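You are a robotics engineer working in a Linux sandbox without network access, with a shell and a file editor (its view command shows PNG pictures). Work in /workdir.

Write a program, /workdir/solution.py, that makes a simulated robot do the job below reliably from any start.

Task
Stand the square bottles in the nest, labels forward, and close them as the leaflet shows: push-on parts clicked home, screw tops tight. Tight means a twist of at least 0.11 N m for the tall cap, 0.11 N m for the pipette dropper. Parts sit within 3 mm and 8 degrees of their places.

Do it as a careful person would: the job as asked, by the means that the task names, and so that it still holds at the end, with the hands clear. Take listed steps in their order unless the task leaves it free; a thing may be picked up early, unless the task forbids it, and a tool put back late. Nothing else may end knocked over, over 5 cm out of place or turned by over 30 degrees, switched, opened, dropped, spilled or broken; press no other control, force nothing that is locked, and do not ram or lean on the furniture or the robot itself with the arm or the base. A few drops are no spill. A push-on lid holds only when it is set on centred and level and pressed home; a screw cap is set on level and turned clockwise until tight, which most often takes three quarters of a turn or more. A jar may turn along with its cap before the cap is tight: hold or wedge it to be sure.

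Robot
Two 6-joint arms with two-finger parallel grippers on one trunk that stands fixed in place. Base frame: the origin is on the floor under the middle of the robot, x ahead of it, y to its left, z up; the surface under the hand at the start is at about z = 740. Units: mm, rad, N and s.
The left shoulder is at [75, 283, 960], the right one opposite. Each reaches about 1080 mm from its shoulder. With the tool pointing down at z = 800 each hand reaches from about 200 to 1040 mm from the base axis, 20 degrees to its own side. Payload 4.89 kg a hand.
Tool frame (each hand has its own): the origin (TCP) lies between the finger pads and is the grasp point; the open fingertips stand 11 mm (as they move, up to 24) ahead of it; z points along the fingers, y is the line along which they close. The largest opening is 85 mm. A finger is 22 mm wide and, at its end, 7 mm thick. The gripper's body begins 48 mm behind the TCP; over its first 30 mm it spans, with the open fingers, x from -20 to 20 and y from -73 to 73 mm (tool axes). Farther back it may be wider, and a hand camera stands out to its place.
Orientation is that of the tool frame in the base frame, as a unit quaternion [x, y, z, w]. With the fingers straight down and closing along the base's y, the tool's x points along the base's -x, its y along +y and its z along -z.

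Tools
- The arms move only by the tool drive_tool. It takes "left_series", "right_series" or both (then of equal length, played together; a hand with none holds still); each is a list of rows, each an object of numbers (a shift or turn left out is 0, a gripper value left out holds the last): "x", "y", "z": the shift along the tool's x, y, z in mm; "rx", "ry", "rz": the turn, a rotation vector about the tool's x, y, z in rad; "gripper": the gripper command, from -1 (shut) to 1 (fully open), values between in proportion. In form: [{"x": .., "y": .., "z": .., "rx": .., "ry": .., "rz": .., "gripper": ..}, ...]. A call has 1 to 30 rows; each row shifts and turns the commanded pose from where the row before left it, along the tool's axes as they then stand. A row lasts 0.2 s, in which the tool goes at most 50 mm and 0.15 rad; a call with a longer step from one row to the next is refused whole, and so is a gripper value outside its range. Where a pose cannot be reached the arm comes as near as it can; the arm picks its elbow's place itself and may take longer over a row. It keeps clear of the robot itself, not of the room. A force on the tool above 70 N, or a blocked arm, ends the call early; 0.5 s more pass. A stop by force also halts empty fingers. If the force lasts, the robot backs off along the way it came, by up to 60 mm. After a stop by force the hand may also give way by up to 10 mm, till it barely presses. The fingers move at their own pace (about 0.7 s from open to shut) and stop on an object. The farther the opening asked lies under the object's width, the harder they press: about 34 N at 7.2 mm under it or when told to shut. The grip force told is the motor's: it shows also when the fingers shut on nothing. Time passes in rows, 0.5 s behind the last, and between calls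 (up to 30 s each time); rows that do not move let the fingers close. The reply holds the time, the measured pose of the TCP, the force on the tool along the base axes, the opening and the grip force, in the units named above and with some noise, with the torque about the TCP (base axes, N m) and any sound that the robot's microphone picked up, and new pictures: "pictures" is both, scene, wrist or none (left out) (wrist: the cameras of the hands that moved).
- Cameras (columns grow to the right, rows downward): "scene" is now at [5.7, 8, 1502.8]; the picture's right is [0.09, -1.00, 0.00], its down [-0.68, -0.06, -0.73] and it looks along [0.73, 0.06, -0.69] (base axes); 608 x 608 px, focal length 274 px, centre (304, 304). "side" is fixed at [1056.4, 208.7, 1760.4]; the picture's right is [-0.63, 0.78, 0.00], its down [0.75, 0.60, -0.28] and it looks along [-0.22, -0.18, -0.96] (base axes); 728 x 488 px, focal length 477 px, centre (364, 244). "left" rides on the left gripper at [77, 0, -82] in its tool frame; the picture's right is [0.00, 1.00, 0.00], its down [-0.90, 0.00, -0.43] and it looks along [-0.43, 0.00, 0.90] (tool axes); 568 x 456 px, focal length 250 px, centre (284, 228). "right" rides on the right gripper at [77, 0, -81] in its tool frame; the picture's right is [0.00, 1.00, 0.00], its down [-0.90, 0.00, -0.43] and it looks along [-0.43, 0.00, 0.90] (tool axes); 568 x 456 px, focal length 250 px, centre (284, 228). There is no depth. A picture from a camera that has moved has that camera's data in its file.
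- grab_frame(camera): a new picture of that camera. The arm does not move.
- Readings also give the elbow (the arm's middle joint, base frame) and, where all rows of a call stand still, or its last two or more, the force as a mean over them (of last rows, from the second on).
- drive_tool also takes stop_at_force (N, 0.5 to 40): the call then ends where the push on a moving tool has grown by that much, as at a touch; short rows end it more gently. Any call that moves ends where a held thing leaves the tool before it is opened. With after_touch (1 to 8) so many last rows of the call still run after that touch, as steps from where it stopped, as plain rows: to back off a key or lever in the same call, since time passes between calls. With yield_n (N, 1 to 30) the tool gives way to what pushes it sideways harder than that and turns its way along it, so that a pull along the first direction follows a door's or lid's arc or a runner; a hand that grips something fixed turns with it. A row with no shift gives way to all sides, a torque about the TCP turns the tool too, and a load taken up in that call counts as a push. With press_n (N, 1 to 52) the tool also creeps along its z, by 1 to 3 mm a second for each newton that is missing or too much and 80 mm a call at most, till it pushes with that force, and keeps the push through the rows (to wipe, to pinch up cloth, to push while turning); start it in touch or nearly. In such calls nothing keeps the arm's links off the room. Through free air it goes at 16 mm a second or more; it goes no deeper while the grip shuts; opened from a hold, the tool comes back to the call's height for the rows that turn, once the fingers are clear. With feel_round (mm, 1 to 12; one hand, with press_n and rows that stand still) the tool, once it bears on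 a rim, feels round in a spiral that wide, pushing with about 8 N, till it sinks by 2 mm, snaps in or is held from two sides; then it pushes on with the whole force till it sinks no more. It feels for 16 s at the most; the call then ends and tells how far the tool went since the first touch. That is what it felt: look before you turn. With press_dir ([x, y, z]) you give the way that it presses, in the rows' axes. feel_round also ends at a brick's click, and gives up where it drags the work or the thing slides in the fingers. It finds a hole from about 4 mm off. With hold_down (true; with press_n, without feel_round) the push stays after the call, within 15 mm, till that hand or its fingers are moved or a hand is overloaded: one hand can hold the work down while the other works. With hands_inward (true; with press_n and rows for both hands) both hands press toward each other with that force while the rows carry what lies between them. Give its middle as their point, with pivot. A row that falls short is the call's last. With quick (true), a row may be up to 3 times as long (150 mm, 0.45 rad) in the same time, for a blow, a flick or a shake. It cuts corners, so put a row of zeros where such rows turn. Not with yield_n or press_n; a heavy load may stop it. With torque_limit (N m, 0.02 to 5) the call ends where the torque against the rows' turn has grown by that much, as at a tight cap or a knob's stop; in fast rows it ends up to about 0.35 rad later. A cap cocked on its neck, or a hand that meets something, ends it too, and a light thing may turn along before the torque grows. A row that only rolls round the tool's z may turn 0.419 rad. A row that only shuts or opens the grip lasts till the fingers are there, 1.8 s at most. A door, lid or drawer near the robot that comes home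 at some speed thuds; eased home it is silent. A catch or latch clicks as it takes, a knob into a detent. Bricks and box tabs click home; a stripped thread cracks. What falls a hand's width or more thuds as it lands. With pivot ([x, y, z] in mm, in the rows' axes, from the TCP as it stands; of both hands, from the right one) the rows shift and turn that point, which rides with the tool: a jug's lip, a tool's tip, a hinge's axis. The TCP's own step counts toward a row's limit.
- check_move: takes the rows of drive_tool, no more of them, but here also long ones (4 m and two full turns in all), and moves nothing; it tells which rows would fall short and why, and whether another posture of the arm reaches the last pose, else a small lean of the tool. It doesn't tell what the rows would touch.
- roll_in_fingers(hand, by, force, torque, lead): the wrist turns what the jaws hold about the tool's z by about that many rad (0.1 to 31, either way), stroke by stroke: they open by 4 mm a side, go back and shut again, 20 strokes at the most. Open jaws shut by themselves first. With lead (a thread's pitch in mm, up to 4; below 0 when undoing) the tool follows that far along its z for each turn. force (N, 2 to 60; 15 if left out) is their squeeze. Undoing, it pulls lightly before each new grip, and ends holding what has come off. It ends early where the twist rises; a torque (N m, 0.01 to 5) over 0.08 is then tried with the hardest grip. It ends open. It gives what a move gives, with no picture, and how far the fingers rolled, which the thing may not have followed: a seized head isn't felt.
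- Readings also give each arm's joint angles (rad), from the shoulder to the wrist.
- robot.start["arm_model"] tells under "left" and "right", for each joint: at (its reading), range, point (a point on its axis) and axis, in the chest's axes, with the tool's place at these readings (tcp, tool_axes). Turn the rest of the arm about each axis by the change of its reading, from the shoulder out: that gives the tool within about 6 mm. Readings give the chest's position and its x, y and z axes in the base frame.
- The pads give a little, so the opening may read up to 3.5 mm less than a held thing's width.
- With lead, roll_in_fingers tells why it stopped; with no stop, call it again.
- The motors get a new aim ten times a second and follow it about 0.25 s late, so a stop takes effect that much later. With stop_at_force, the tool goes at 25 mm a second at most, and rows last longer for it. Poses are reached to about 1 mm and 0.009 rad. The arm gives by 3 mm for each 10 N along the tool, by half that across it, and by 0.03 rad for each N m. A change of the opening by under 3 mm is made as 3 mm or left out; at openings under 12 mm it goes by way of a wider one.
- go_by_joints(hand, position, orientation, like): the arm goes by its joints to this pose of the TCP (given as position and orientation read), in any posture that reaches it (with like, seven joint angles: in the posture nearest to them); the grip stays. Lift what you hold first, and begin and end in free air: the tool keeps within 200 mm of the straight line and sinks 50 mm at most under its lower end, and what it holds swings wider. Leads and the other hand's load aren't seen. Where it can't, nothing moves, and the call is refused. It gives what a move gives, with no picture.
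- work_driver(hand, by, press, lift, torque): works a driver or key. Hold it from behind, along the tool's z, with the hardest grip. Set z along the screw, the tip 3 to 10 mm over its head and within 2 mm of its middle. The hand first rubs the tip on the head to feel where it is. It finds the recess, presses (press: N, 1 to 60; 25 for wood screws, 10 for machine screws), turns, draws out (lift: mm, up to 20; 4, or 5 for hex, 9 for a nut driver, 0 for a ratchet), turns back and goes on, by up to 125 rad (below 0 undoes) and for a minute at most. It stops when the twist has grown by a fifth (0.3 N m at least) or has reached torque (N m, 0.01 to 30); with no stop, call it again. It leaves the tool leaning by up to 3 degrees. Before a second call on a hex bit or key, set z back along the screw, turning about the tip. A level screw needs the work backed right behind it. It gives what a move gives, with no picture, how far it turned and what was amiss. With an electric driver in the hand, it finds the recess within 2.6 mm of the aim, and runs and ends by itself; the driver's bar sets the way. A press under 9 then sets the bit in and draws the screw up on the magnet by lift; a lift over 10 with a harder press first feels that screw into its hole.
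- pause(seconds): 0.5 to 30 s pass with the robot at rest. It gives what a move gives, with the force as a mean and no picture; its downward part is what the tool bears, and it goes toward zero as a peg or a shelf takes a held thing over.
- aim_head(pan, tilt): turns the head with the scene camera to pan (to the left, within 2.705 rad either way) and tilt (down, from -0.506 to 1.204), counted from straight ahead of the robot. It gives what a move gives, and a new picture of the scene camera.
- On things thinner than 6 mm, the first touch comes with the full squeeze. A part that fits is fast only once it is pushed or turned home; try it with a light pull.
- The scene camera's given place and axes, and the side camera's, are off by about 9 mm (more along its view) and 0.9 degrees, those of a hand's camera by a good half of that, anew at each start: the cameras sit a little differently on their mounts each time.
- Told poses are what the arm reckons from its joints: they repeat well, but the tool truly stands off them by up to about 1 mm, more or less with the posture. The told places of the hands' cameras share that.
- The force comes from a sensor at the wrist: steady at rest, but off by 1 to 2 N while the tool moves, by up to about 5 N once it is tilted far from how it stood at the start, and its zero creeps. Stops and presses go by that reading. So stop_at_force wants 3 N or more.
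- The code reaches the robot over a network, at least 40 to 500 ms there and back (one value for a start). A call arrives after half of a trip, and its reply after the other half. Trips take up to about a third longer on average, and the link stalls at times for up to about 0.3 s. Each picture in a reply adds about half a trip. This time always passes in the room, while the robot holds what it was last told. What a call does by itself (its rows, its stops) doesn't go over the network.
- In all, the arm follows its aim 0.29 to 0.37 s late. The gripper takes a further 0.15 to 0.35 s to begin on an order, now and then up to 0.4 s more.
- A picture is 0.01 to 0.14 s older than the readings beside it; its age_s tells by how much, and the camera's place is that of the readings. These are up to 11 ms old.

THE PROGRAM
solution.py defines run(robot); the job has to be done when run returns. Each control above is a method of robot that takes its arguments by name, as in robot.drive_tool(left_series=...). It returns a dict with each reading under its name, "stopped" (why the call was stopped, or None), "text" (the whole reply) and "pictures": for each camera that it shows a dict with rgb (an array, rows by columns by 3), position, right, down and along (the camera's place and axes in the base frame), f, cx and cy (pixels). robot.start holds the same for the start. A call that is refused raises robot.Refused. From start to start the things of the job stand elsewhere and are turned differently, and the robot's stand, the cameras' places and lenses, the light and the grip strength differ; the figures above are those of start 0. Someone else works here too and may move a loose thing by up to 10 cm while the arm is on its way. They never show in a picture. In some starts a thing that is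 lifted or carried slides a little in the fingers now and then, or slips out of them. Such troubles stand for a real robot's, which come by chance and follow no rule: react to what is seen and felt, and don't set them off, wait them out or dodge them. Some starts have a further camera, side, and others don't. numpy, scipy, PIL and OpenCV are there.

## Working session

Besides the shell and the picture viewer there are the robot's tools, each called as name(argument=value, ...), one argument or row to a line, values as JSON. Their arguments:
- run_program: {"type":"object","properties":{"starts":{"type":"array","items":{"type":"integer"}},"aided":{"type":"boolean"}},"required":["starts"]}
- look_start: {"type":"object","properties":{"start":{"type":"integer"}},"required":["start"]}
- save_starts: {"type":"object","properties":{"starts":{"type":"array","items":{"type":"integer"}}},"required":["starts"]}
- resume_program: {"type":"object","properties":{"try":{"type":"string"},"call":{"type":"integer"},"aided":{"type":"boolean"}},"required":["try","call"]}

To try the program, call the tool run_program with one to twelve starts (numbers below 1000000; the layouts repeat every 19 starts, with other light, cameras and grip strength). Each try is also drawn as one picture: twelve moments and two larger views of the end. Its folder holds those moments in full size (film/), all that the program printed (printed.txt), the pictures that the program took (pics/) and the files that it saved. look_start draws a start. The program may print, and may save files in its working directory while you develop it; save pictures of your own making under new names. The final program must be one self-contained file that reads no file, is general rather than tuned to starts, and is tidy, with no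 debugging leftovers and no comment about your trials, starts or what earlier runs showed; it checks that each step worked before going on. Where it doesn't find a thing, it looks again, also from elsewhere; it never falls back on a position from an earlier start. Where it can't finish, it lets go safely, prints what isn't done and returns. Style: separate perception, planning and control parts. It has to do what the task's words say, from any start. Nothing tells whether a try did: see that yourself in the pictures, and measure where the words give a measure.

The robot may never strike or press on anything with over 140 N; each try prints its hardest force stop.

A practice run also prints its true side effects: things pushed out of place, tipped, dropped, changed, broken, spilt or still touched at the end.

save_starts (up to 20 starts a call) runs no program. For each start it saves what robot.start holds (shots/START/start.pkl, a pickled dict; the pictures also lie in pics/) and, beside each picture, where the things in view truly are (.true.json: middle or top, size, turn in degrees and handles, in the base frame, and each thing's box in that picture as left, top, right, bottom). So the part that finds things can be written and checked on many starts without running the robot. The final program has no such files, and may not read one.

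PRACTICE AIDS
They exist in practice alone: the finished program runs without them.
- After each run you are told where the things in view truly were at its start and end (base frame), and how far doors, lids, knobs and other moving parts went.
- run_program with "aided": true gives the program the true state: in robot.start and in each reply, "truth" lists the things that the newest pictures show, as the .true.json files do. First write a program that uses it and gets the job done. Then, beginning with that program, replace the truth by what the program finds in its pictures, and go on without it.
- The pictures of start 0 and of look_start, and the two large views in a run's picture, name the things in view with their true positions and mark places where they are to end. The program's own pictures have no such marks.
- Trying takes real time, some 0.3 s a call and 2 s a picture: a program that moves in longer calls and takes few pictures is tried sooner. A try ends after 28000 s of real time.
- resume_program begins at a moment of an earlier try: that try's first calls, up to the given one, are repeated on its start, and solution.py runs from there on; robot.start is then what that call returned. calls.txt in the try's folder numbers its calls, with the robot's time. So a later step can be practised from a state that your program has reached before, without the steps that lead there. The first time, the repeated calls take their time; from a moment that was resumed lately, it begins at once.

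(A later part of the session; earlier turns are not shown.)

```bash
cd /workdir; cat src/d1_paths.py src/d2_grasps.py
```

```text
# ======================================================================================================
# Planning: the arms, collisions and paths
# ======================================================================================================

class Arm:
    """Closed-form kinematics of one arm. The left arm is worked out as the mirror image of a right one."""

    def __init__(self, hand, start):
        model = start["arm_model"][hand]
        mirror = 1.0 if hand == "right" else -1.0
        self.mirror = np.diag([1.0, mirror, 1.0, 1.0])
        points = (np.array(model["point"] + [model["tcp"]]) + start["chest position"]) * [1, mirror, 1]
        base, _, _, elbow, wrist1, wrist2, flange, tcp = points
        inward = heading(90 + np.degrees(model["at"][0]))
        link = unit(np.array(model["axis"][5]) * [1, mirror, 1])
        self.base = base
        self.upper, self.fore = length(np.cross(elbow - base, inward)), length(wrist1 - elbow)
        self.offset = (wrist2 - base) @ inward
        self.wrist = abs((flange - wrist2) @ link)
        self.tool = length(np.cross(tcp - wrist2, link))
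        self.limits = np.delete(np.array(model["range"]), 2, 0) + np.outer([.05, .05, .25, .08, .1, .08], [1, -1])
        self.limits[4, 0] = np.pi - self.limits[4, 1]

    def joints(self, poses):
        """The joint angles for tool poses, and whether each is within reach."""
        poses = self.mirror @ poses @ self.mirror
        centre = poses[..., :3, 3] - self.tool * poses[..., :3, 2] - self.base
        radius = np.maximum(length(centre[..., :2]), self.offset + 1)
        pan = np.arctan2(centre[..., 1], centre[..., 0]) - np.arcsin(self.offset / radius)
        hand = spin(EZ, -np.degrees(pan)) @ poses[..., :3, :3] @ TOOL_DOWN
        pitch = np.arctan2(hand[..., 0, 2], hand[..., 2, 2])
        out = np.sqrt(radius ** 2 - self.offset ** 2) - self.wrist * np.cos(pitch)
        up = centre[..., 2] + self.wrist * np.sin(pitch)
        bend = (out ** 2 + up ** 2 - self.upper ** 2 - self.fore ** 2) / (2 * self.upper * self.fore)
        elbow = np.arccos(np.clip(bend, -1, 1))
        lift = np.arctan2(out, up) - np.arctan2(self.fore * np.sin(elbow), self.upper + self.fore * np.cos(elbow))
        q = np.stack([pan, lift, elbow, lift + elbow - pitch, np.arccos(np.clip(-hand[..., 1, 2], -1, 1)),
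                      np.arctan2(-hand[..., 1, 0], hand[..., 1, 1])], -1)
        return q, ((q > self.limits[:, 0]) & (q < self.limits[:, 1])).all(-1)

    def rotations(self, q):
        """The tool's orientation at these joint angles."""
        d = np.degrees(q).T
        hand = spin(EZ, d[0]) @ spin(EY, d[1] + d[2] - d[3]) @ spin(EX, 90 - d[4]) @ spin(EZ, -d[5]) @ TOOL_DOWN
        return self.mirror[:3, :3] @ hand @ self.mirror[:3, :3]

    def balls(self, q):
        """Centres and radii of balls that cover the links, for a stack of postures."""
        out, inward = heading(np.degrees(q[:, 0])), heading(90 + np.degrees(q[:, 0]))

        def leaning(angle):
            return np.sin(angle)[:, None] * out + np.cos(angle)[:, None] * EZ

        elbow = self.base + self.upper * leaning(q[:, 1])
        wrist1 = elbow + self.fore * leaning(q[:, 1] + q[:, 2])
        wrist2 = wrist1 + self.offset * inward
        link = leaning(q[:, 1] + q[:, 2] - q[:, 3] + np.pi / 2)
        tubes = [(wrist2 - 40 * link, wrist2 + self.wrist * link, 48, 43, 5),
                 (wrist1 + 45 * inward, wrist2 - 35 * inward, 43, 43, 3)]
        tubes += [(wrist1 + a * inward, elbow + b * inward, 49, 66, 11) for a, b in ((-38, 0), (30, 42))]
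        tubes += [(elbow + a * inward, (2 * self.base + elbow) / 3 + a * inward, 74, 70, 8) for a in (108, 174)]
        centres = np.concatenate([np.linspace(a, b, n, axis=1) for a, b, _, _, n in tubes], 1)
        return centres @ self.mirror[:3, :3], np.concatenate([np.linspace(*tube[2:]) for tube in tubes])

    def way(self, a, b):
        """Poses along a straight line of the TCP, with the wrist turning the way that its joints allow."""
        qa, qb = self.joints(a)[0], self.joints(b)[0]
        count = int(max(length(b[:3, 3] - a[:3, 3]) / 12, np.abs(qb - qa).max() / 0.07)) + 3
        poses = blend(a, b, np.linspace(0, 1, count))
        if length(turn_between(a, b)) > 0.3 or np.abs(qb - qa).max() > 2:
            poses[:, :3, :3] = self.rotations(np.linspace(qa, qb, count))
        return poses

    def strain(self, q):
        """A cost that grows toward a stretched elbow and toward the ends of the wrist's ranges."""
        room = np.minimum(q - self.limits[:, 0], self.limits[:, 1] - q)
        return (np.clip(1 - room / 0.35, 0, 1) ** 2).sum(-1)


class Space:
    """What one hand, at a given opening and with what it holds, has to keep clear of."""

    BODY_MARGIN, OTHER_ARM_MARGIN, FAR = 4.0, 25.0, 30.0

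    def __init__(self, arm, solids, opening, load=None, other_balls=None, arm_margin=10.0):
        self.arm, self.solids, self.other_balls, self.arm_margin = arm, solids, other_balls, arm_margin
        centres, radii = hand_balls(round(opening))
        radii = radii + self.BODY_MARGIN * (radii > 5)
        self.camera_balls = np.flatnonzero(centres[:, 0] > 60)
        if load is not None:
            centres, radii = np.vstack([centres, load[0]]), np.concatenate([radii, load[1]])
        self.centres, self.radii = centres, radii

    def clearance(self, poses):
        """For each tool pose the least gap to anything, FAR at most; minus infinity if it is out of reach."""
        poses = poses.reshape(-1, 4, 4)
        q, within = self.arm.joints(poses)
        gaps = np.full(len(poses), -np.inf)
        for chunk in np.array_split(np.flatnonzero(within), within.sum() // 400 + 1):
            if len(chunk):
                gaps[chunk] = self._gaps(poses[chunk], q[chunk])
        return gaps

    def _gaps(self, poses, q):
        hand = carry(poses, self.centres)
        links, link_radii = self.arm.balls(q)
        own = length(hand[:, self.camera_balls, None] - links[:, None, 5:30]) - link_radii[5:30]
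        gaps = self._room(np.concatenate([hand, links], 1), np.concatenate([self.radii, link_radii + self.arm_margin]))
        return np.minimum(3 * (own.min((1, 2)) - 22), gaps)

    def _room(self, centres, radii):
        """For each of a stack of sets of balls, the least gap to the solids and to the other arm."""
        low, high = centres.min(0, initial=9e3), centres.max(0, initial=-9e3)
        middle, spread = (low + high) / 2, (high - low) / 2 + radii[:, None] + self.FAR
        gaps = np.full(len(centres), self.FAR)
        for solid in self.solids:
            reach = np.abs(solid.pose[:3, :3]) @ solid.half
            near = (np.abs(middle - solid.pose[:3, 3]) < spread + reach).all(1)
            if near.any():
                gaps = np.minimum(gaps, (solid.distance(centres[:, near]) - radii[near]).min(1))
        if self.other_balls is not None:
            others, other_radii = self.other_balls
            other_radii = other_radii + self.OTHER_ARM_MARGIN
            near = (np.abs(middle[:, None] - others) < spread[:, None] + other_radii[:, None]).all(2)
            i, j = np.nonzero(near & (radii > 1)[:, None])
            if len(i):
                gaps = np.minimum(gaps, (length(centres[:, i] - others[j]) - radii[i] - other_radii[j]).min(1))
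        return gaps

    def crowding(self, poses):
        """A cost that grows as the arm's links come near anything."""
        links, radii = self.arm.balls(self.arm.joints(poses)[0])
        return (self.FAR - self._room(links, radii)) ** 2 / 10

    def clearance_along(self, *stages):
        """The least clearance over several stacks of poses; later stacks are tried only where there is hope."""
        gaps = self.clearance(stages[0])
        for poses in stages[1:]:
            alive = gaps > 0
            gaps[alive] = np.minimum(gaps[alive], self.clearance(poses[alive]))
        return gaps

    def _is_free(self, poses, margin, ends):
        """Whether a way keeps the margin; near the path's two ends, as little as they have will do."""
        q = self.arm.joints(poses)[0]
        if np.abs(np.diff(q, axis=0)).max() > 0.45:
            return False
        need = np.full(len(poses), float(margin))
        for end, gap in ends:
            away = distance_between(end, poses)
            need = np.minimum(need, gap - 0.3 + 0.15 * away if np.isfinite(gap) else np.where(away < 40, gap, margin))
        return (self.clearance(poses) >= need).all()

    def _stations(self, start, goal, extra, rng):
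        """Poses that a path may go through."""
        stations = []
        for end, other in ((start, goal), (goal, start)):
            inward = unit((self.arm.base - end[:3, 3]) * [1, 1, 0])
            stations += [backed(end, 50), backed(end, 110)]
            for rise in (30, 70, 120, 200, 300):
                stations += [shifted(end, rise * EZ), shifted(end, rise * (EZ + 0.5 * inward)),
                             frame(other[:3, :3], end[:3, 3] + rise * EZ)]
        direct = self.arm.way(start, goal)
        for _ in range(extra):
            rotation = direct[rng.integers(len(direct)), :3, :3]
            if rng.random() < 0.4:
                rotation = axes_from(-EZ, np.cross(rotation[:, 1], -EZ))
            at = direct[rng.integers(len(direct)), :3, 3] + rng.uniform([-150, -150, 0], [120, 150, 320])
            stations.append(frame(rotation, at))
        return np.array(stations)

    def path(self, start, goal):
        """A list of straight ways from start to goal (a lazy roadmap search), or None."""
        rng = np.random.default_rng(0)
        ends = [(end, self.clearance(end)[0]) for end in (start, goal)]
        for margin, extra in ((18, 20), (12, 60), (5, 120)):
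            stations = self._stations(start, goal, extra, rng)
            nodes = np.concatenate([[start, goal], stations[self.clearance(stations) > margin / 2]])
            q, at = self.arm.joints(nodes)[0], nodes[:, :3, 3]
            cost = np.hypot(length(at[:, None] - at), 90 * length(q[:, None, 3:] - q[:, 3:])) + 30
            done, queue = {0: []}, [(cost[0, j] + cost[j, 1], cost[0, j], 0, j) for j in range(1, len(nodes))]
            heapq.heapify(queue)
            for _ in range(2500):
                if not queue:
                    break
                _, spent, i, j = heapq.heappop(queue)
                if j in done:
                    continue
                way = self.arm.way(nodes[i], nodes[j])
                if not self._is_free(way, margin, ends):
                    continue
                done[j] = done[i] + [way]
                if j == 1:
                    return done[j]
                for k in set(range(len(nodes))) - set(done):
                    heapq.heappush(queue, (spent + cost[j, k] + cost[k, 1], spent + cost[j, k], j, k))
        return None


def view_poses(target, distances, directions, rows=(-0.55, -0.2)):
    """Tool poses whose camera has the target clear above the fingers, with each one's direction from the target."""
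    index, distance, row, roll = grid(range(len(directions)), distances, rows, np.arange(0, 360, 20))
    toward = unit(np.asarray(directions, float))[index]
    in_picture = axes_from(np.stack([0 * row, row, 0 * row + 1], -1), EX)
    rotation = axes_from(-toward, EY + 0.01 * EX) @ spin(EZ, roll) @ np.swapaxes(in_picture, 1, 2)
    return frame(rotation, target + distance[:, None] * toward) @ inverse(CAMERA_MOUNT), toward


def dome(leans, step=20):
    """Directions that lean from the vertical by the given angles, to all sides."""
    lean, azimuth = grid(leans, np.arange(0, 360, step))
    keep = (lean > 0) | (azimuth == 0)
    return (heading(azimuth) * np.sin(np.radians(lean))[:, None] + np.cos(np.radians(lean))[:, None] * EZ)[keep]
# ======================================================================================================
# Planning: grasps and transfers
# ======================================================================================================

STAND_OFF = 45.0
GRASP = np.dtype([("pose", float, (4, 4)), ("width", float), ("opening", float), ("approach", float, 3),
                  ("cost", float)])


@dataclass
class Transfer:
    """A way to take a thing to a goal pose."""
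    hand: str
    grasp: np.ndarray      # the tool's pose in the thing's frame
    width: float
    opening: float
    approach: np.ndarray   # where the tool comes from, in its own frame
    goal: np.ndarray
    cost: float
    final: bool = False


def levelled(name, pose):
    """A round thing's pose, turned about its own axis so that its x axis points up, or ahead if it stands."""
    if name in BOTTLES:
        return pose
    return frame(axes_from(pose[:3, 2], EX if abs(pose[2, 2]) > 0.9 else EZ), pose[:3, 3])


def aligned(name, pose, earlier):
    """A round thing's pose, turned about its own axis to agree with an earlier one."""
    return pose if name in BOTTLES else frame(axes_from(pose[:3, 2], earlier[:3, 0]), pose[:3, 3])


def load_balls(name, grasp):
    """Small balls, in the tool frame, on a thing that is held."""
    points = carry(inverse(grasp), SHAPES[name].skin(50)[0])
    return points, np.full(len(points), 1.5)


def grasp_family(shape, rotations, width, band, cost):
    """Grasps at these orientations that put a stretch of the shape's axis between the pads; firmer ones cost less."""
    tip, span = fingertip(width), band[1] - band[0]
    i, side, across, depth = grid(range(len(rotations)), (0, 180), np.linspace(-8, 8, 7), [1.6, 3, 4.5, 6, 8, 11, 17])
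    poses = (frame(rotations[i] @ spin(EZ, side), np.mean(band) * EZ)
             @ frame(at=np.stack([across, 0 * across, depth - tip], 1)))
    axis = carry(inverse(poses), np.linspace(*band, 15)[:, None] * EZ)
    margins = np.minimum(PAD_HALF_WIDTH - np.abs(axis[..., 0]), tip - axis[..., 2])
    hold = np.minimum(np.clip(margins / 6, 0, 1).mean(1) * max(span / 19, 1), 1)
    centres, radii = hand_balls(round(width))
    gaps = np.min([(s.distance(carry(poses, centres)) - radii + 1.3 * (radii < 5)).min(1) for s in shape.solids], 0)
    grasps = np.zeros(len(poses), GRASP)
    grasps["pose"], grasps["width"] = poses, width
    grasps["cost"] = cost + 40 * (1 - hold) + 80 * (1 - hold) ** 2 + 0.3 * np.abs(across)
    return grasps[(hold > 0.2) & (gaps > 0)]


@lru_cache(maxsize=None)
def basic_grasps(name):
    """A thing's grasps but for turns about its axis: across it, across its corners and from end to end."""
    shape, band, spare = SHAPES[name], STEPS[name].band, STEPS[name].spare
    leaning = spin(EY, [0, 10, 20, 27, 35, 45, 55, 65, 78, 90, 102, 114, 126, 138, 150]) @ TOOL_DOWN
    families = [grasp_family(shape, leaning, 2 * shape.radius, band, 0)]
    if name in BOTTLES:
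        families.append(grasp_family(shape, spin(EZ, 45) @ leaning[5:], 2.6 * shape.radius, band, 45))
    elif shape.height < FULL_OPENING - 15:
        families.append(grasp_family(shape, axes_from([-EX], EY), shape.height, 2 * [shape.height / 2], 20))
    if spare:
        families.append(grasp_family(shape, leaning[[0, 4, 7, 9]], spare[0], spare[1:], 80))
    return np.concatenate(families)


def varied(grasps, count):
    """The few cheapest grasps of each orientation."""
    grasps = grasps[np.argsort(grasps["cost"])]
    tally, keep = Counter(), []
    for rotation in grasps["pose"][:, :3, :3].round(2).reshape(-1, 9):
        tally[tuple(rotation)] += 1
        keep.append(tally[tuple(rotation)] <= count)
    return grasps[keep]


def picks(name, pose, space_for, failed):
    """The grasps by which one hand can take a thing, each with the opening and the way to come in with."""
    basic, standing = basic_grasps(name), abs(pose[2, 2]) > 0.9
    turns = range(0, 360, 90) if name in BOTTLES else range(0, 360, 15) if standing else range(-54, 55, 9)
    grasps = np.tile(varied(basic, 8) if standing else basic, (len(turns), 1))
    grasps["pose"] = frame(spin(EZ, turns))[:, None] @ grasps["pose"]
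    upward = pose[2, :3] @ grasps["pose"][..., :3, :3]
    grasps["cost"] += 45 * np.abs(upward[..., 1])
    grasps = grasps[(upward[..., 2] < -0.25) & (np.abs(upward[..., 1]) < 0.55)]
    for tool in failed:
        grasps["cost"] += np.clip(50 - 1.5 * distance_between(tool, pose @ grasps["pose"]), 0, None)
    found = [grasps[:0]]
    for width in np.unique(grasps["width"]):
        family = grasps[grasps["width"] == width]
        for slack, penalty in ((4, 20), (8, 7), (15, 0)):
            space, tools = space_for(width + slack), pose @ family["pose"]
            gaps = space.clearance(tools)
            family, tools, gaps = family[gaps > 0.1], tools[gaps > 0.1], gaps[gaps > 0.1]
            chosen = family.copy()
            chosen["opening"] = width + slack
            chosen["cost"] += penalty + 8 * np.maximum(2.5 - gaps, 0)
            chosen["cost"] += 12 * space.arm.strain(space.arm.joints(tools)[0])
            chosen = varied(chosen, 10)
            chosen["cost"] += space.crowding(pose @ chosen["pose"])
            for swerve in (0, -25, 25, -55, 55):
                approach, tools = spin(EY, swerve) @ (-STAND_OFF * EZ), pose @ chosen["pose"]
                free = space.clearance_along(*(tools @ frame(at=k * approach) for k in (1, 0.6, 0.3, 0.12))) > 1
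                chosen["approach"] = approach
                found.append(chosen[free])
                chosen = chosen[~free]
    return np.concatenate(found)


def transfers(name, pose, picks_by_hand, goals, goal_costs, space_for):
    """The ways in which either hand can take a thing to one of the goals, the best first."""
    found = []
    for hand, grasps in picks_by_hand.items():
        grasps = varied(grasps, max(2, 400 // len(goals)))[:40000 // len(goals)]
        if not len(grasps):
            continue
        i, j = grid(range(len(grasps)), range(len(goals)))
        arm, tools = space_for(hand, 0).arm, goals[j] @ grasps["pose"][i]
        q, within = arm.joints(tools)
        roll = np.abs(q - arm.joints(pose @ grasps["pose"])[0][i])[:, 5]
        costs = (grasps["cost"][i] + goal_costs[j] + 12 * arm.strain(q) + 1.5 * roll
                 + 0.3 * angle_between(tools[:, :3, 2], -EZ)
                 + (0.02 if hand == "right" else -0.02) * (backed(tools, 250)[:, 1, 3] + pose[1, 3]))
        order = np.flatnonzero(within & (tools[:, 2, 2] < 0.05))
        order = order[np.argsort(costs[order])][:5000]
        for width in np.unique(grasps["width"]):
            k = order[grasps["width"][i[order]] == width]
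            k = k[space_for(hand, width).clearance(tools[k]) > 0.1]
            k = k[space_for(hand, width + 8).clearance_along(
                shifted(tools[k], 2 * EZ), backed(tools[k], STAND_OFF), shifted(tools[k], 90 * EZ)) > 0.5][:400]
            costs[k] += space_for(hand, width).crowding(tools[k])
            found += [Transfer(hand, *grasps[i[n]].item()[:4], goals[j[n]], costs[n]) for n in k]
    return sorted(found, key=lambda transfer: transfer.cost)


def staging_poses(name, standing, roll, scene, space_for):
    """Poses just over open ground, standing or lying at a roll, from which a thing is easy to take; their costs."""
    shape, points = SHAPES[name], work_area(scene, 20).reshape(-1, 3)
    points[:, 2] = scene.ground(points)
    even = np.all([scene.ground(points + 42 * way) == points[:, 2] for way in AROUND], 0)
    room = np.min([solid.distance(points + 5 * EZ) for solid in scene.screens(name)], 0)
    local = carry(inverse(scene.board), points)
    costs = (0.3 * np.clip(100 - room, 0, None) + 0.04 * np.abs(local[:, 0]) + 0.04 * np.abs(local[:, 1])
             + 0.1 * np.clip(length(points[:, :2]) - 820, 0, None) + np.where(even & (room > 45), 0, np.inf))
    if standing:
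        postures, leans = frame(spin(EZ, np.arange(0, 360, 30))), (0,)
    else:
        height = 2.5 - (shape.quads @ roll[0, :3]).min()
        postures, leans = frame(axes_from(AROUND, EZ), height * EZ - shape.waist * AROUND), (30, 50)
    poses, pose_costs = [], []
    while len(poses) < 10 and np.isfinite(costs.min()):
        poses.append(shifted(postures, points[costs.argmin()]))
        pose_costs.append(costs.min())
        costs[length(points - points[costs.argmin()]) < 85] = np.inf
    poses, pose_costs = np.concatenate(poses), np.repeat(pose_costs, len(postures))
    lean, swing = grid(leans, (-25, 0, 25))
    next_grasps = backed(frame(spin(EX, swing * (lean > 0)) @ spin(EY, lean) @ TOOL_DOWN, shape.waist * EZ), 45)
    ease = np.mean([np.any([space_for(hand, 45).clearance(poses @ grasp @ frame(spin(EZ, side))) > 6
                            for hand in HANDS for side in (0, 180)], 0) for grasp in next_grasps], 0)
    return poses @ roll, pose_costs + np.interp(ease, [0, 0.3, 1], [150, 35, 0])


def ways_into_seat(name, pose, picks_by_hand, scene, space_for):
    """Transfers into a thing's seat. A push-on part may be let go a little short of it."""
    turn, short = grid([0] if name in BOTTLES else range(0, 360, 15), (1, 3.5, 6) if STEPS[name].ledge else [0])
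    across = {hand: grasps[np.abs(grasps["width"] - 2 * SHAPES[name].radius) < 3]
              for hand, grasps in picks_by_hand.items()}
    seats = scene.seat(name) @ frame(spin(EZ, turn), short[:, None] * EZ)
    return [replace(plan, final=True) for plan in transfers(name, pose, across, seats, short ** 2 / 2, space_for)]


def ways_to_ground(name, pose, picks_by_hand, scene, space_for, extra, to_beat=np.inf):
    """Transfers to open ground, at an extra cost. A bottle is stood up if it can be; all else is laid down."""
    rolls = range(0, 360, 90) if abs(pose[2, 2]) > 0.9 else [-np.degrees(np.arctan2(pose[2, 1], pose[2, 0]))]
    postures = [(False, roll, 60 * (name in BOTTLES)) for roll in rolls]
    postures += [(True, 0, 0 if name in BOTTLES else 200)] * (name in MARKS)
    found = []
    for standing, roll, cost in sorted(postures, key=itemgetter(2)):
        if min([plan.cost for plan in found] + [to_beat]) > extra + cost:
            goals, costs = staging_poses(name, standing, frame(spin(EZ, roll)), scene, space_for)
            found += transfers(name, pose, picks_by_hand, goals, costs + extra + cost, space_for)
    return sorted(found, key=lambda plan: plan.cost)


def plan_transfers(name, pose, scene, space_for, may_seat, detour_cost, failed=()):
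    """Transfers of a loose thing, the best first: into its seat, or else to where it can be taken better.

    Grasps near the tool poses that have failed before cost more.
    """
    by_hand = {hand: picks(name, pose, partial(space_for, hand), failed) for hand in HANDS}
    found = ways_into_seat(name, pose, by_hand, scene, space_for) if may_seat else []
    found += ways_to_ground(name, pose, by_hand, scene, space_for, detour_cost, found[0].cost if found else np.inf)
    return sorted(found, key=lambda plan: plan.cost)


def poses_from_above(point, space, all_round):
    """Upright tool poses at a point, the best first, with their costs. The wrist may have to turn all round."""
    tools = frame(spin(EZ, np.arange(0, 360, 15)) @ TOOL_DOWN, point)
    q, gaps = space.arm.joints(tools)[0], space.clearance_along(tools, backed(tools, STAND_OFF))
    costs = 2 * np.abs(q[:, 5]) + 12 * space.arm.strain(q) + np.clip(12 - gaps, 0, None) - 3 * q[:, 2]
    costs += space.crowding(tools)
    if all_round:
        costs += 5 * np.clip(5 - gaps[np.isfinite(gaps)].min(initial=5), 0, None)
    return [(tools[i], costs[i]) for i in np.argsort(costs) if gaps[i] > 0]
```

```bash
cd /workdir; cat src/e_control.py src/f2_handler.py
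```

```text
# ======================================================================================================
# Control: the robot's calls
# ======================================================================================================

class Trouble(Exception):
    """A step did not go as planned."""


class Rig:
    """The robot's arms, grippers and cameras, worked by poses in the base frame."""

    ROW_LIMIT = 30
    GIVE = 0.5  # how far the aim lies beyond a tool that presses, for each newton

    def __init__(self, robot):
        self.robot, self.reply, self.clicks = robot, robot.start, 0
        self.arms = {hand: Arm(hand, robot.start) for hand in HANDS}
        self.lenses = {hand: Lens(CAMERA_MOUNT) for hand in HANDS}
        self._aims = {hand: self._told(hand) for hand in HANDS}

    def _call(self, control, **arguments):
        try:
            reply = getattr(self.robot, control)(**arguments)
        except self.robot.Refused as refusal:
            raise Trouble(f"the robot refused: {refusal}") from refusal
        self.clicks += any(sound in str(reply.get("heard")) for sound in ("snap", "click"))
        return reply

    def _told(self, hand):
        return frame(Rotation.from_quat(self.reply[hand + "_orientation"]).as_matrix(), self.reply[hand + "_position"])

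    def _reckon(self, hand, slack=0.0):
        """Sets a hand's aim to where it stands, as far as the two differ by more than the arm's usual error."""
        told, aim = self._told(hand), self._aims[hand]
        rotation = (told if length(turn_between(told, aim)) > 0.018 else aim)[:3, :3]
        self._aims[hand] = frame(rotation, (told if length((told - aim)[:3, 3]) > slack else aim)[:3, 3])

    def pose(self, hand):
        return shifted(self._told(hand), self.lenses[hand].bias)

    def aim(self, hand):
        """The pose that the hand was last told to take."""
        return shifted(self._aims[hand], self.lenses[hand].bias)

    def opening(self, hand):
        return self.reply[hand + "_grip_width"]

    def balls(self, hand, later=()):
        """Balls that cover an arm and its hand as they stand, and as they will at some later tool poses."""
        tools = np.array([self.pose(hand), *later])
        q = self.arms[hand].joints(tools)[0]
        q[0] = np.delete(self.reply[hand + "_joint angles"], 2)
        (links, link_radii), (centres, radii) = self.arms[hand].balls(q), hand_balls(round(self.opening(hand)))
        return (np.concatenate([links, carry(tools, centres[::-3])], 1).reshape(-1, 3),
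                np.tile(np.concatenate([link_radii, radii[::-3] + 8]), len(tools)))

    def view(self, hand):
        """A new picture from a hand that is at rest."""
        picture = self._call("grab_frame", camera=hand)["pictures"][hand]
        carrier = frame(picture_pose(picture)[:3, :3] @ CAMERA_MOUNT[:3, :3].T, self._told(hand)[:3, 3])
        other = inverse(self.pose(hand)) @ self.pose(OTHER[hand])
        screens = hand_solids(self.opening(hand)) + [s.placed(other) for s in hand_solids(self.opening(OTHER[hand]))]
        return View(picture, carrier, self.lenses[hand], screens)

    def head_view(self, aim=None):
        """The head's picture from the start, or a new one at a pan and a tilt."""
        reply = self._call("aim_head", pan=aim[0], tilt=aim[1]) if aim else self.robot.start
        picture = reply["pictures"]["scene"]
        view = View(picture, np.eye(4), Lens(picture_pose(picture)))
        view.lens.cast = colour_cast([view])
        return view

    def grip(self, hand, opening):
        """Drives the fingers to an opening, by way of a wider one if it is near; tells the one that they reached."""
        change = abs(opening - self.opening(hand))
        if change > 1:
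            openings = [opening + 7, opening] if change < 3.5 else [opening]
            rows = [{"gripper": float(np.clip(2 * value / FULL_OPENING - 1, -1, 1))} for value in openings]
            self.reply = self._call("drive_tool", **{hand + "_series": rows + [{}]})
        return self.opening(hand)

    def drive(self, hand, poses, **options):
        """One call that takes the hand through the poses, a row for each; tells why it stopped, if it did."""
        poses = shifted(np.array(poses), -np.asarray(self.lenses[hand].bias))
        steps = inverse(np.concatenate([[self._aims[hand]], poses[:-1]])) @ poses
        values = np.hstack([steps[:, :3, 3].round(4), Rotation.from_matrix(steps[:, :3, :3]).as_rotvec().round(6)])
        rows = [dict(zip(("x", "y", "z", "rx", "ry", "rz"), map(float, row))) for row in values]
        self.reply = self._call("drive_tool", **{hand + "_series": rows}, **options)
        self._aims[hand] = poses[-1]
        if self.reply["stopped"]:
            self._reckon(hand)
        return self.reply["stopped"]

    def follow(self, hand, ways, pace=1.0):
        """Runs along straight ways, easing in and out of each, and comes to rest."""
        poses = []
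        for way in ways:
            shift, turn = length(np.diff(way[:, :3, 3], axis=0)).max(), length(turn_between(way[:-1], way[1:])).max()
            count = int((len(way) - 1) * max(shift / 30, turn / 0.092) / pace) + 3
            s = np.arange(1, count + 1) / count
            for place in (3 * s ** 2 - 2 * s ** 3) * (len(way) - 1):
                i = min(int(place), len(way) - 2)
                poses.append(blend(way[i], way[i + 1], [place - i])[0])
            poses.append(way[-1])
        poses += [poses[-1]]
        for i in range(0, len(poses), self.ROW_LIMIT):
            if self.drive(hand, poses[i:i + self.ROW_LIMIT]):
                raise Trouble(self.reply["stopped"])
        self._reckon(hand, 3.5)

    def line(self, hand, goal, pace=0.5):
        self.follow(hand, [blend(self.aim(hand), goal, [0, 1])], pace)

    def withdraw(self, hand, goal):
        """Goes straight to a pose, going on if the hand stops where it comes free of a thing."""
        try:
            self.line(hand, goal)
        except Trouble:
            self.line(hand, goal)

    def settle(self, hand, goal, within=0.4):
        """Takes out what the arm has fallen short of a pose by."""
        for _ in range(2):
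            error = inverse(self.pose(hand)) @ goal
            if distance_between(error, np.eye(4)) > 14:
                raise Trouble("the arm did not get there")
            if length(error[:3, 3]) > within:
                self.drive(hand, 3 * [self.aim(hand) @ error])

    def feel(self, hand, shift, force, row=3.0):
        """Moves by a shift till the push on the tool has grown by a force; tells whether it did."""
        count = min(int(length(shift) / row) + 1, self.ROW_LIMIT - 1)
        shares = np.minimum(np.arange(1, count + 2) / count, 1)
        return bool(self.drive(hand, shifted(self.aim(hand), shares[:, None] * shift), stop_at_force=force))

    def press(self, hand, force):
        """Pushes along the fingers with a force, which stays on till the hand moves."""
        self.drive(hand, 12 * [self.aim(hand)], press_n=force)
        self._reckon(hand)
        self._aims[hand] = backed(self._aims[hand], -self.GIVE * self.reply[hand + "_ft_force"][2])

    def feel_round(self, hand):
        """Slides a held thing that bears on a rim round in a spiral till it sinks."""
        aim = self.aim(hand)
        self.drive(hand, 5 * [aim], press_n=5, feel_round=4, press_dir=(-aim[2, :3]).tolist())
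        self._reckon(hand)

    def screw(self, hand, by, squeeze, torque):
        """Turns what is between the fingers along its thread; tells how far, and whether the torque was reached."""
        self.reply = self._call("roll_in_fingers", hand=hand, by=by, force=squeeze, torque=torque,
                                lead=float(np.copysign(THREAD_PITCH, by)))
        self._aims[hand] = self._aims[hand] @ frame(axes_from(EZ, self._told(hand)[:3, 0] @ self._aims[hand][:3, :3]))
        self._reckon(hand)
        return self.reply["fingers rolled"], "torque asked" in str(self.reply["stopped"])


class Mover:
    """Moves the hands along paths that keep clear of the scene and of each other."""

    def __init__(self, rig, scene):
        self.rig, self.scene = rig, scene
        self.headroom = 0.0  # kept over the whole table while things on it are not yet found
        self.daring = 0.0    # how far into soft clutter the hand may go where there is no other way

    def space(self, hand, opening=None, without=(), load=None, alone=False):
        solids = self.scene.obstacles("clutter", *without) + [s.grown(-self.daring) for s in self.scene.clutter]
        if self.headroom:
            solids.append(Solid.between((-420, -700, 0), (420, 500, self.headroom)).placed(self.scene.board))
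        return Space(self.rig.arms[hand], solids, self.rig.opening(hand) if opening is None else opening, load,
                     None if alone else self.rig.balls(OTHER[hand]), 10 - self.daring / 3)

    def go(self, hand, goal, space=None, pace=1.0):
        """Takes a hand to a goal; tells whether there was a free path."""
        if distance_between(self.rig.aim(hand), goal) < 1:
            return True
        ways = (space or self.space(hand)).path(self.rig.aim(hand), goal)
        trace("go", hand, ways)
        if ways:
            self.rig.follow(hand, ways, pace)
        return bool(ways)

    def reach(self, hand, goal, load=None, pace=1.0):
        """Takes a hand to a goal, with the other one making room if need be."""
        space = self.space(hand, load=load)
        if space.clearance(goal)[0] < 0 or not self.go(hand, goal, space, pace):
            self.park(OTHER[hand])
            if not self.go(hand, goal, self.space(hand, load=load), pace):
                raise Trouble("there is no free path")

    def park(self, hand):
        """Takes a hand up and out to its own side."""
        side = 1 if hand == "left" else -1
        goal = frame(spin(EZ, -60 * side) @ TOOL_DOWN, (560, 520 * side, TABLE_HEIGHT + 380))
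        for _ in range(3):
            if distance_between(self.rig.aim(hand), goal) < 20 or self.go(hand, goal):
                return
            self.rig.feel(hand, 20 * (EZ - self.rig.aim(hand)[:3, 2]), 8, 5)
        raise Trouble("the arm has no way out")
# ======================================================================================================
# Control: handling things
# ======================================================================================================

@dataclass
class Hold:
    """A thing in a hand."""
    name: str
    hand: str
    grasp: np.ndarray
    width: float
    origin: np.ndarray  # the tool's pose when it was taken


class Handler:
    """Takes things, puts them down, sets them in and fastens them."""

    def __init__(self, observer):
        self.observer, self.mover, self.rig, self.scene = observer, observer.mover, observer.rig, observer.scene
        self.hold = None

    def space_for(self, name):
        return partial(self.mover.space, without=[name], alone=True)

    def pick(self, name, plan, sighting):
        """Takes a loose thing and lifts it."""
        rig, hand, pose, waist = self.rig, plan.hand, sighting.pose, SHAPES[name].waist * EZ
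        self.mover.park(OTHER[hand])
        rig.grip(hand, plan.opening)
        self.mover.reach(hand, pose @ plan.grasp @ frame(at=plan.approach))
        seen = self.observer.recheck(name, hand, sighting)
        if seen is None:
            raise Trouble("it is no longer where it was")
        turn = spin(EZ, np.degrees(pose[2, :3] @ turn_between(pose, seen)))
        tool = turned_about(pose @ plan.grasp, carry(pose, waist), turn)
        tool = shifted(tool, (carry(seen, waist) - carry(pose, waist)) * [1, 1, 0])
        way_in = -tool[:3, :3] @ plan.approach
        rig.settle(hand, shifted(tool, -way_in), 0.7)
        try:
            self._close_in(plan, tool, way_in)
        except Trouble:
            rig.grip(hand, plan.opening)
            rig.line(hand, shifted(tool, -way_in))
            raise
        self.hold = Hold(name, hand, inverse(seen) @ rig.pose(hand), rig.opening(hand), rig.pose(hand))
        lift = (STEPS[name].entry + 8) * EZ if self.scene.in_seat(name) else 6 * EZ - 0.2 * way_in
        del self.scene.poses[name]
        rig.line(hand, shifted(rig.aim(hand), lift))

    def _close_in(self, plan, tool, way_in):
        rig, hand = self.rig, plan.hand
        if rig.feel(hand, way_in, 6):
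            trace("met", hand, (rig.pose(hand) - tool)[:3, 3])
            if length((rig.pose(hand) - tool)[:3, 3]) > 4:
                raise Trouble("the fingers met something on the way in")
            rig.line(hand, shifted(rig.aim(hand), 0.5 * EZ))
        width = rig.grip(hand, 0)
        trace("shut", hand, (rig.pose(hand) - tool)[:3, 3])
        if not plan.width - 5 < width < plan.width + 2.5:
            raise Trouble("the fingers did not close on it")

    def _carry_to(self, goal):
        """Takes the held thing to a pose."""
        hold = self.hold
        self.mover.reach(hold.hand, goal @ hold.grasp, load_balls(hold.name, hold.grasp), 0.75)
        if self.rig.opening(hold.hand) < 3:
            raise Trouble("it slipped out of the fingers")

    def _measure(self, base=None, later=()):
        """Measures the grasp anew; tells how far it has changed."""
        hold, before = self.hold, self.hold.grasp
        hold.grasp = self.observer.measure_held(hold.name, hold.hand, before, base, later)
        return distance_between(before, hold.grasp)

    def _replan(self, planner, goal, *arguments):
        """Of the goals that a planner finds for the thing as it is now held, the one that is most like the given."""
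        hold, width = self.hold, self.rig.opening(self.hold.hand)
        held = {hold.hand: np.array([(hold.grasp, width, width, np.zeros(3), 0)], GRASP)}
        pose = hold.origin @ inverse(hold.grasp)
        plans = planner(hold.name, pose, held, self.scene, self.space_for(hold.name), *arguments)
        if not plans:
            raise Trouble("it sits askew in the fingers")
        return min(plans, key=lambda plan: plan.cost + 0.5 * distance_between(goal, plan.goal)).goal

    def _let_go(self, pose):
        hold, self.hold = self.hold, None
        self.scene.poses[hold.name] = pose
        self.rig.grip(hold.hand, self.rig.opening(hold.hand) + 9)
        self.rig.withdraw(hold.hand, backed(self.rig.aim(hold.hand), STAND_OFF))

    def set_down(self, goal):
        """Puts the held thing down on open ground."""
        rig, hold = self.rig, self.hold
        self._carry_to(shifted(goal, 24 * EZ))
        if goal[2, 2] > 0.9:
            if self._measure(later=[goal @ hold.grasp, backed(goal @ hold.grasp, STAND_OFF)]) > 5:
                goal = self._replan(ways_to_ground, goal, 0)
            self._carry_to(shifted(goal, 24 * EZ))
        rig.feel(hold.hand, -19 * EZ, 4) or rig.feel(hold.hand, -10 * EZ, 3, 0.8)
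        trace("down", hold.hand, (rig.pose(hold.hand) @ inverse(hold.grasp) - goal)[:3, 3])
        self._let_go(goal)

    def set_in(self, goal):
        """Lowers the held thing into its seat and lets it go there."""
        rig, hold, step = self.rig, self.hold, STEPS[self.hold.name]
        base = (NEST, self.scene.nest) if step.base == "nest" else (SHAPES[step.base], self.scene.poses[step.base])
        place = self.scene.seat(hold.name)[:3, 3]
        for _ in range(5):
            seat = frame(goal[:3, :3], place)
            self._carry_to(shifted(seat, (step.entry + 16) * EZ))
            if self._measure(base, [goal @ hold.grasp, backed(goal @ hold.grasp, STAND_OFF)]) > 7:
                goal = self._replan(ways_into_seat, goal)
                continue
            above = shifted(seat, (step.entry + 6) * EZ) @ hold.grasp
            rig.line(hold.hand, above)
            rig.settle(hold.hand, above)
            if self._lower_into(seat):
                return self._let_go(shifted(seat, step.rest * EZ))
            rig.line(hold.hand, shifted(above, 8 * EZ))
        raise Trouble("it does not go in")

    def _lower_into(self, seat):
        """Lowers the held thing till it bears, feeling round if that is on a rim; tells whether it is in."""
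        rig, hold, step = self.rig, self.hold, STEPS[self.hold.name]

        def is_in():
            trace("in", hold.hand, (rig.pose(hold.hand) @ inverse(hold.grasp) - seat)[:3, 3])
            return (rig.pose(hold.hand) @ inverse(hold.grasp) - seat)[2, 3] < min(step.entry - 3, 9)

        rig.feel(hold.hand, -(step.entry + 10) * EZ, 4.5, 1.4)
        if is_in():
            return True
        rig.feel_round(hold.hand)
        return is_in()

    def free_hand(self):
        """After trouble: puts down what is held, or notes where it may have fallen."""
        if self.hold is None:
            return
        rig, hold = self.rig, self.hold
        pose = rig.pose(hold.hand) @ inverse(hold.grasp)
        try:
            if rig.opening(hold.hand) > 3:
                self.set_down(self._replan(ways_to_ground, pose, 0))
        except Trouble as trouble:
            trace("trouble", trouble)
            if self.hold and rig.opening(hold.hand) > 3:
                self.mover.reach(hold.hand, shifted(hold.origin, 60 * EZ), load_balls(hold.name, hold.grasp))
                rig.feel(hold.hand, -60 * EZ, 4)
                self._let_go(rig.pose(hold.hand) @ inverse(hold.grasp))
        if self.hold:
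            self.scene.note_fall(hold.name, rig.pose(hold.hand)[:3, 3])
            self.hold = None

    def _come_from_above(self, name, height, opening, all_round=False):
        """Takes the better hand to a stand-off over a thing; gives it and the tool pose with the tips at a height."""
        point = carry(self.scene.poses[name], height * EZ)
        options = [((hand, tool), cost) for hand in HANDS
                   for tool, cost in poses_from_above(point, self.space_for(name)(hand, opening), all_round)]
        if not options:
            raise Trouble("it is out of reach from above")
        hand, tool = min(options, key=SECOND)[0]
        self.mover.park(OTHER[hand])
        self.mover.reach(hand, backed(tool, STAND_OFF))
        self.rig.grip(hand, opening)
        self.rig.settle(hand, backed(tool, STAND_OFF), 0.7)
        return hand, tool

    def press_home(self, name, clicks_before):
        """Presses a push-on part down with the fingertips; tells whether it has clicked."""
        rig, (height, opening) = self.rig, STEPS[name].ledge
        hand, tool = self._come_from_above(name, height + fingertip(opening), opening)
        try:
            touched = rig.feel(hand, -(STAND_OFF + 5) * EZ, 4, 2.5)
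            trace("touch", hand, (rig.pose(hand) - tool)[:3, 3])
            if not touched or (rig.pose(hand) - tool)[2, 3] > 5:
                raise Trouble("the fingertips did not meet it where they should")
            for force in (24, 38, 52):
                rig.press(hand, force)
                trace("press", hand, (rig.pose(hand) - tool)[:3, 3])
                if rig.clicks > clicks_before:
                    return True
            return False
        finally:
            rig.withdraw(hand, backed(tool, STAND_OFF + 10))

    def screw_tight(self, name):
        """Turns a screw top till it is tight; tells whether it took about as many turns as a thread has."""
        rig, width, total = self.rig, 2 * SHAPES[name].radius, 0.0
        hand, tool = self._come_from_above(name, STEPS[name].band[1] - 17 + fingertip(width), width + 12, True)
        try:
            if rig.feel(hand, -STAND_OFF * EZ, 5) and (rig.pose(hand) - tool)[2, 3] > 4:
                raise Trouble("the fingers met something on the way in")
            for _ in range(2):
                rolled, tight = rig.screw(hand, 11.0, 15, TIGHTENING_TORQUE)
                trace("screw", hand, (rig.pose(hand) - tool)[:3, 3])
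                total += rolled
                if tight:
                    return total > 4
                rig.line(hand, frame(rig.aim(hand)[:3, :3], tool[:3, 3]))
            raise Trouble("it does not get tight")
        finally:
            rig.grip(hand, max(rig.opening(hand), width + 8))
            rig.withdraw(hand, shifted(rig.aim(hand), (STAND_OFF + 10) * EZ))

    def unscrew(self, name):
        """Takes a screw top off its thread and leaves it resting on the neck."""
        rig, width = self.rig, 2 * SHAPES[name].radius
        hand, tool = self._come_from_above(name, STEPS[name].band[1] - 17 + fingertip(width), width + 12, True)
        try:
            rig.feel(hand, -STAND_OFF * EZ, 5)
            rig.screw(hand, -11.0, 40, 1.0)
            rig.feel(hand, -8 * EZ, 3, 1)
        finally:
            rig.grip(hand, width + 12)
            rig.withdraw(hand, shifted(rig.aim(hand), (STAND_OFF + 10) * EZ))
```

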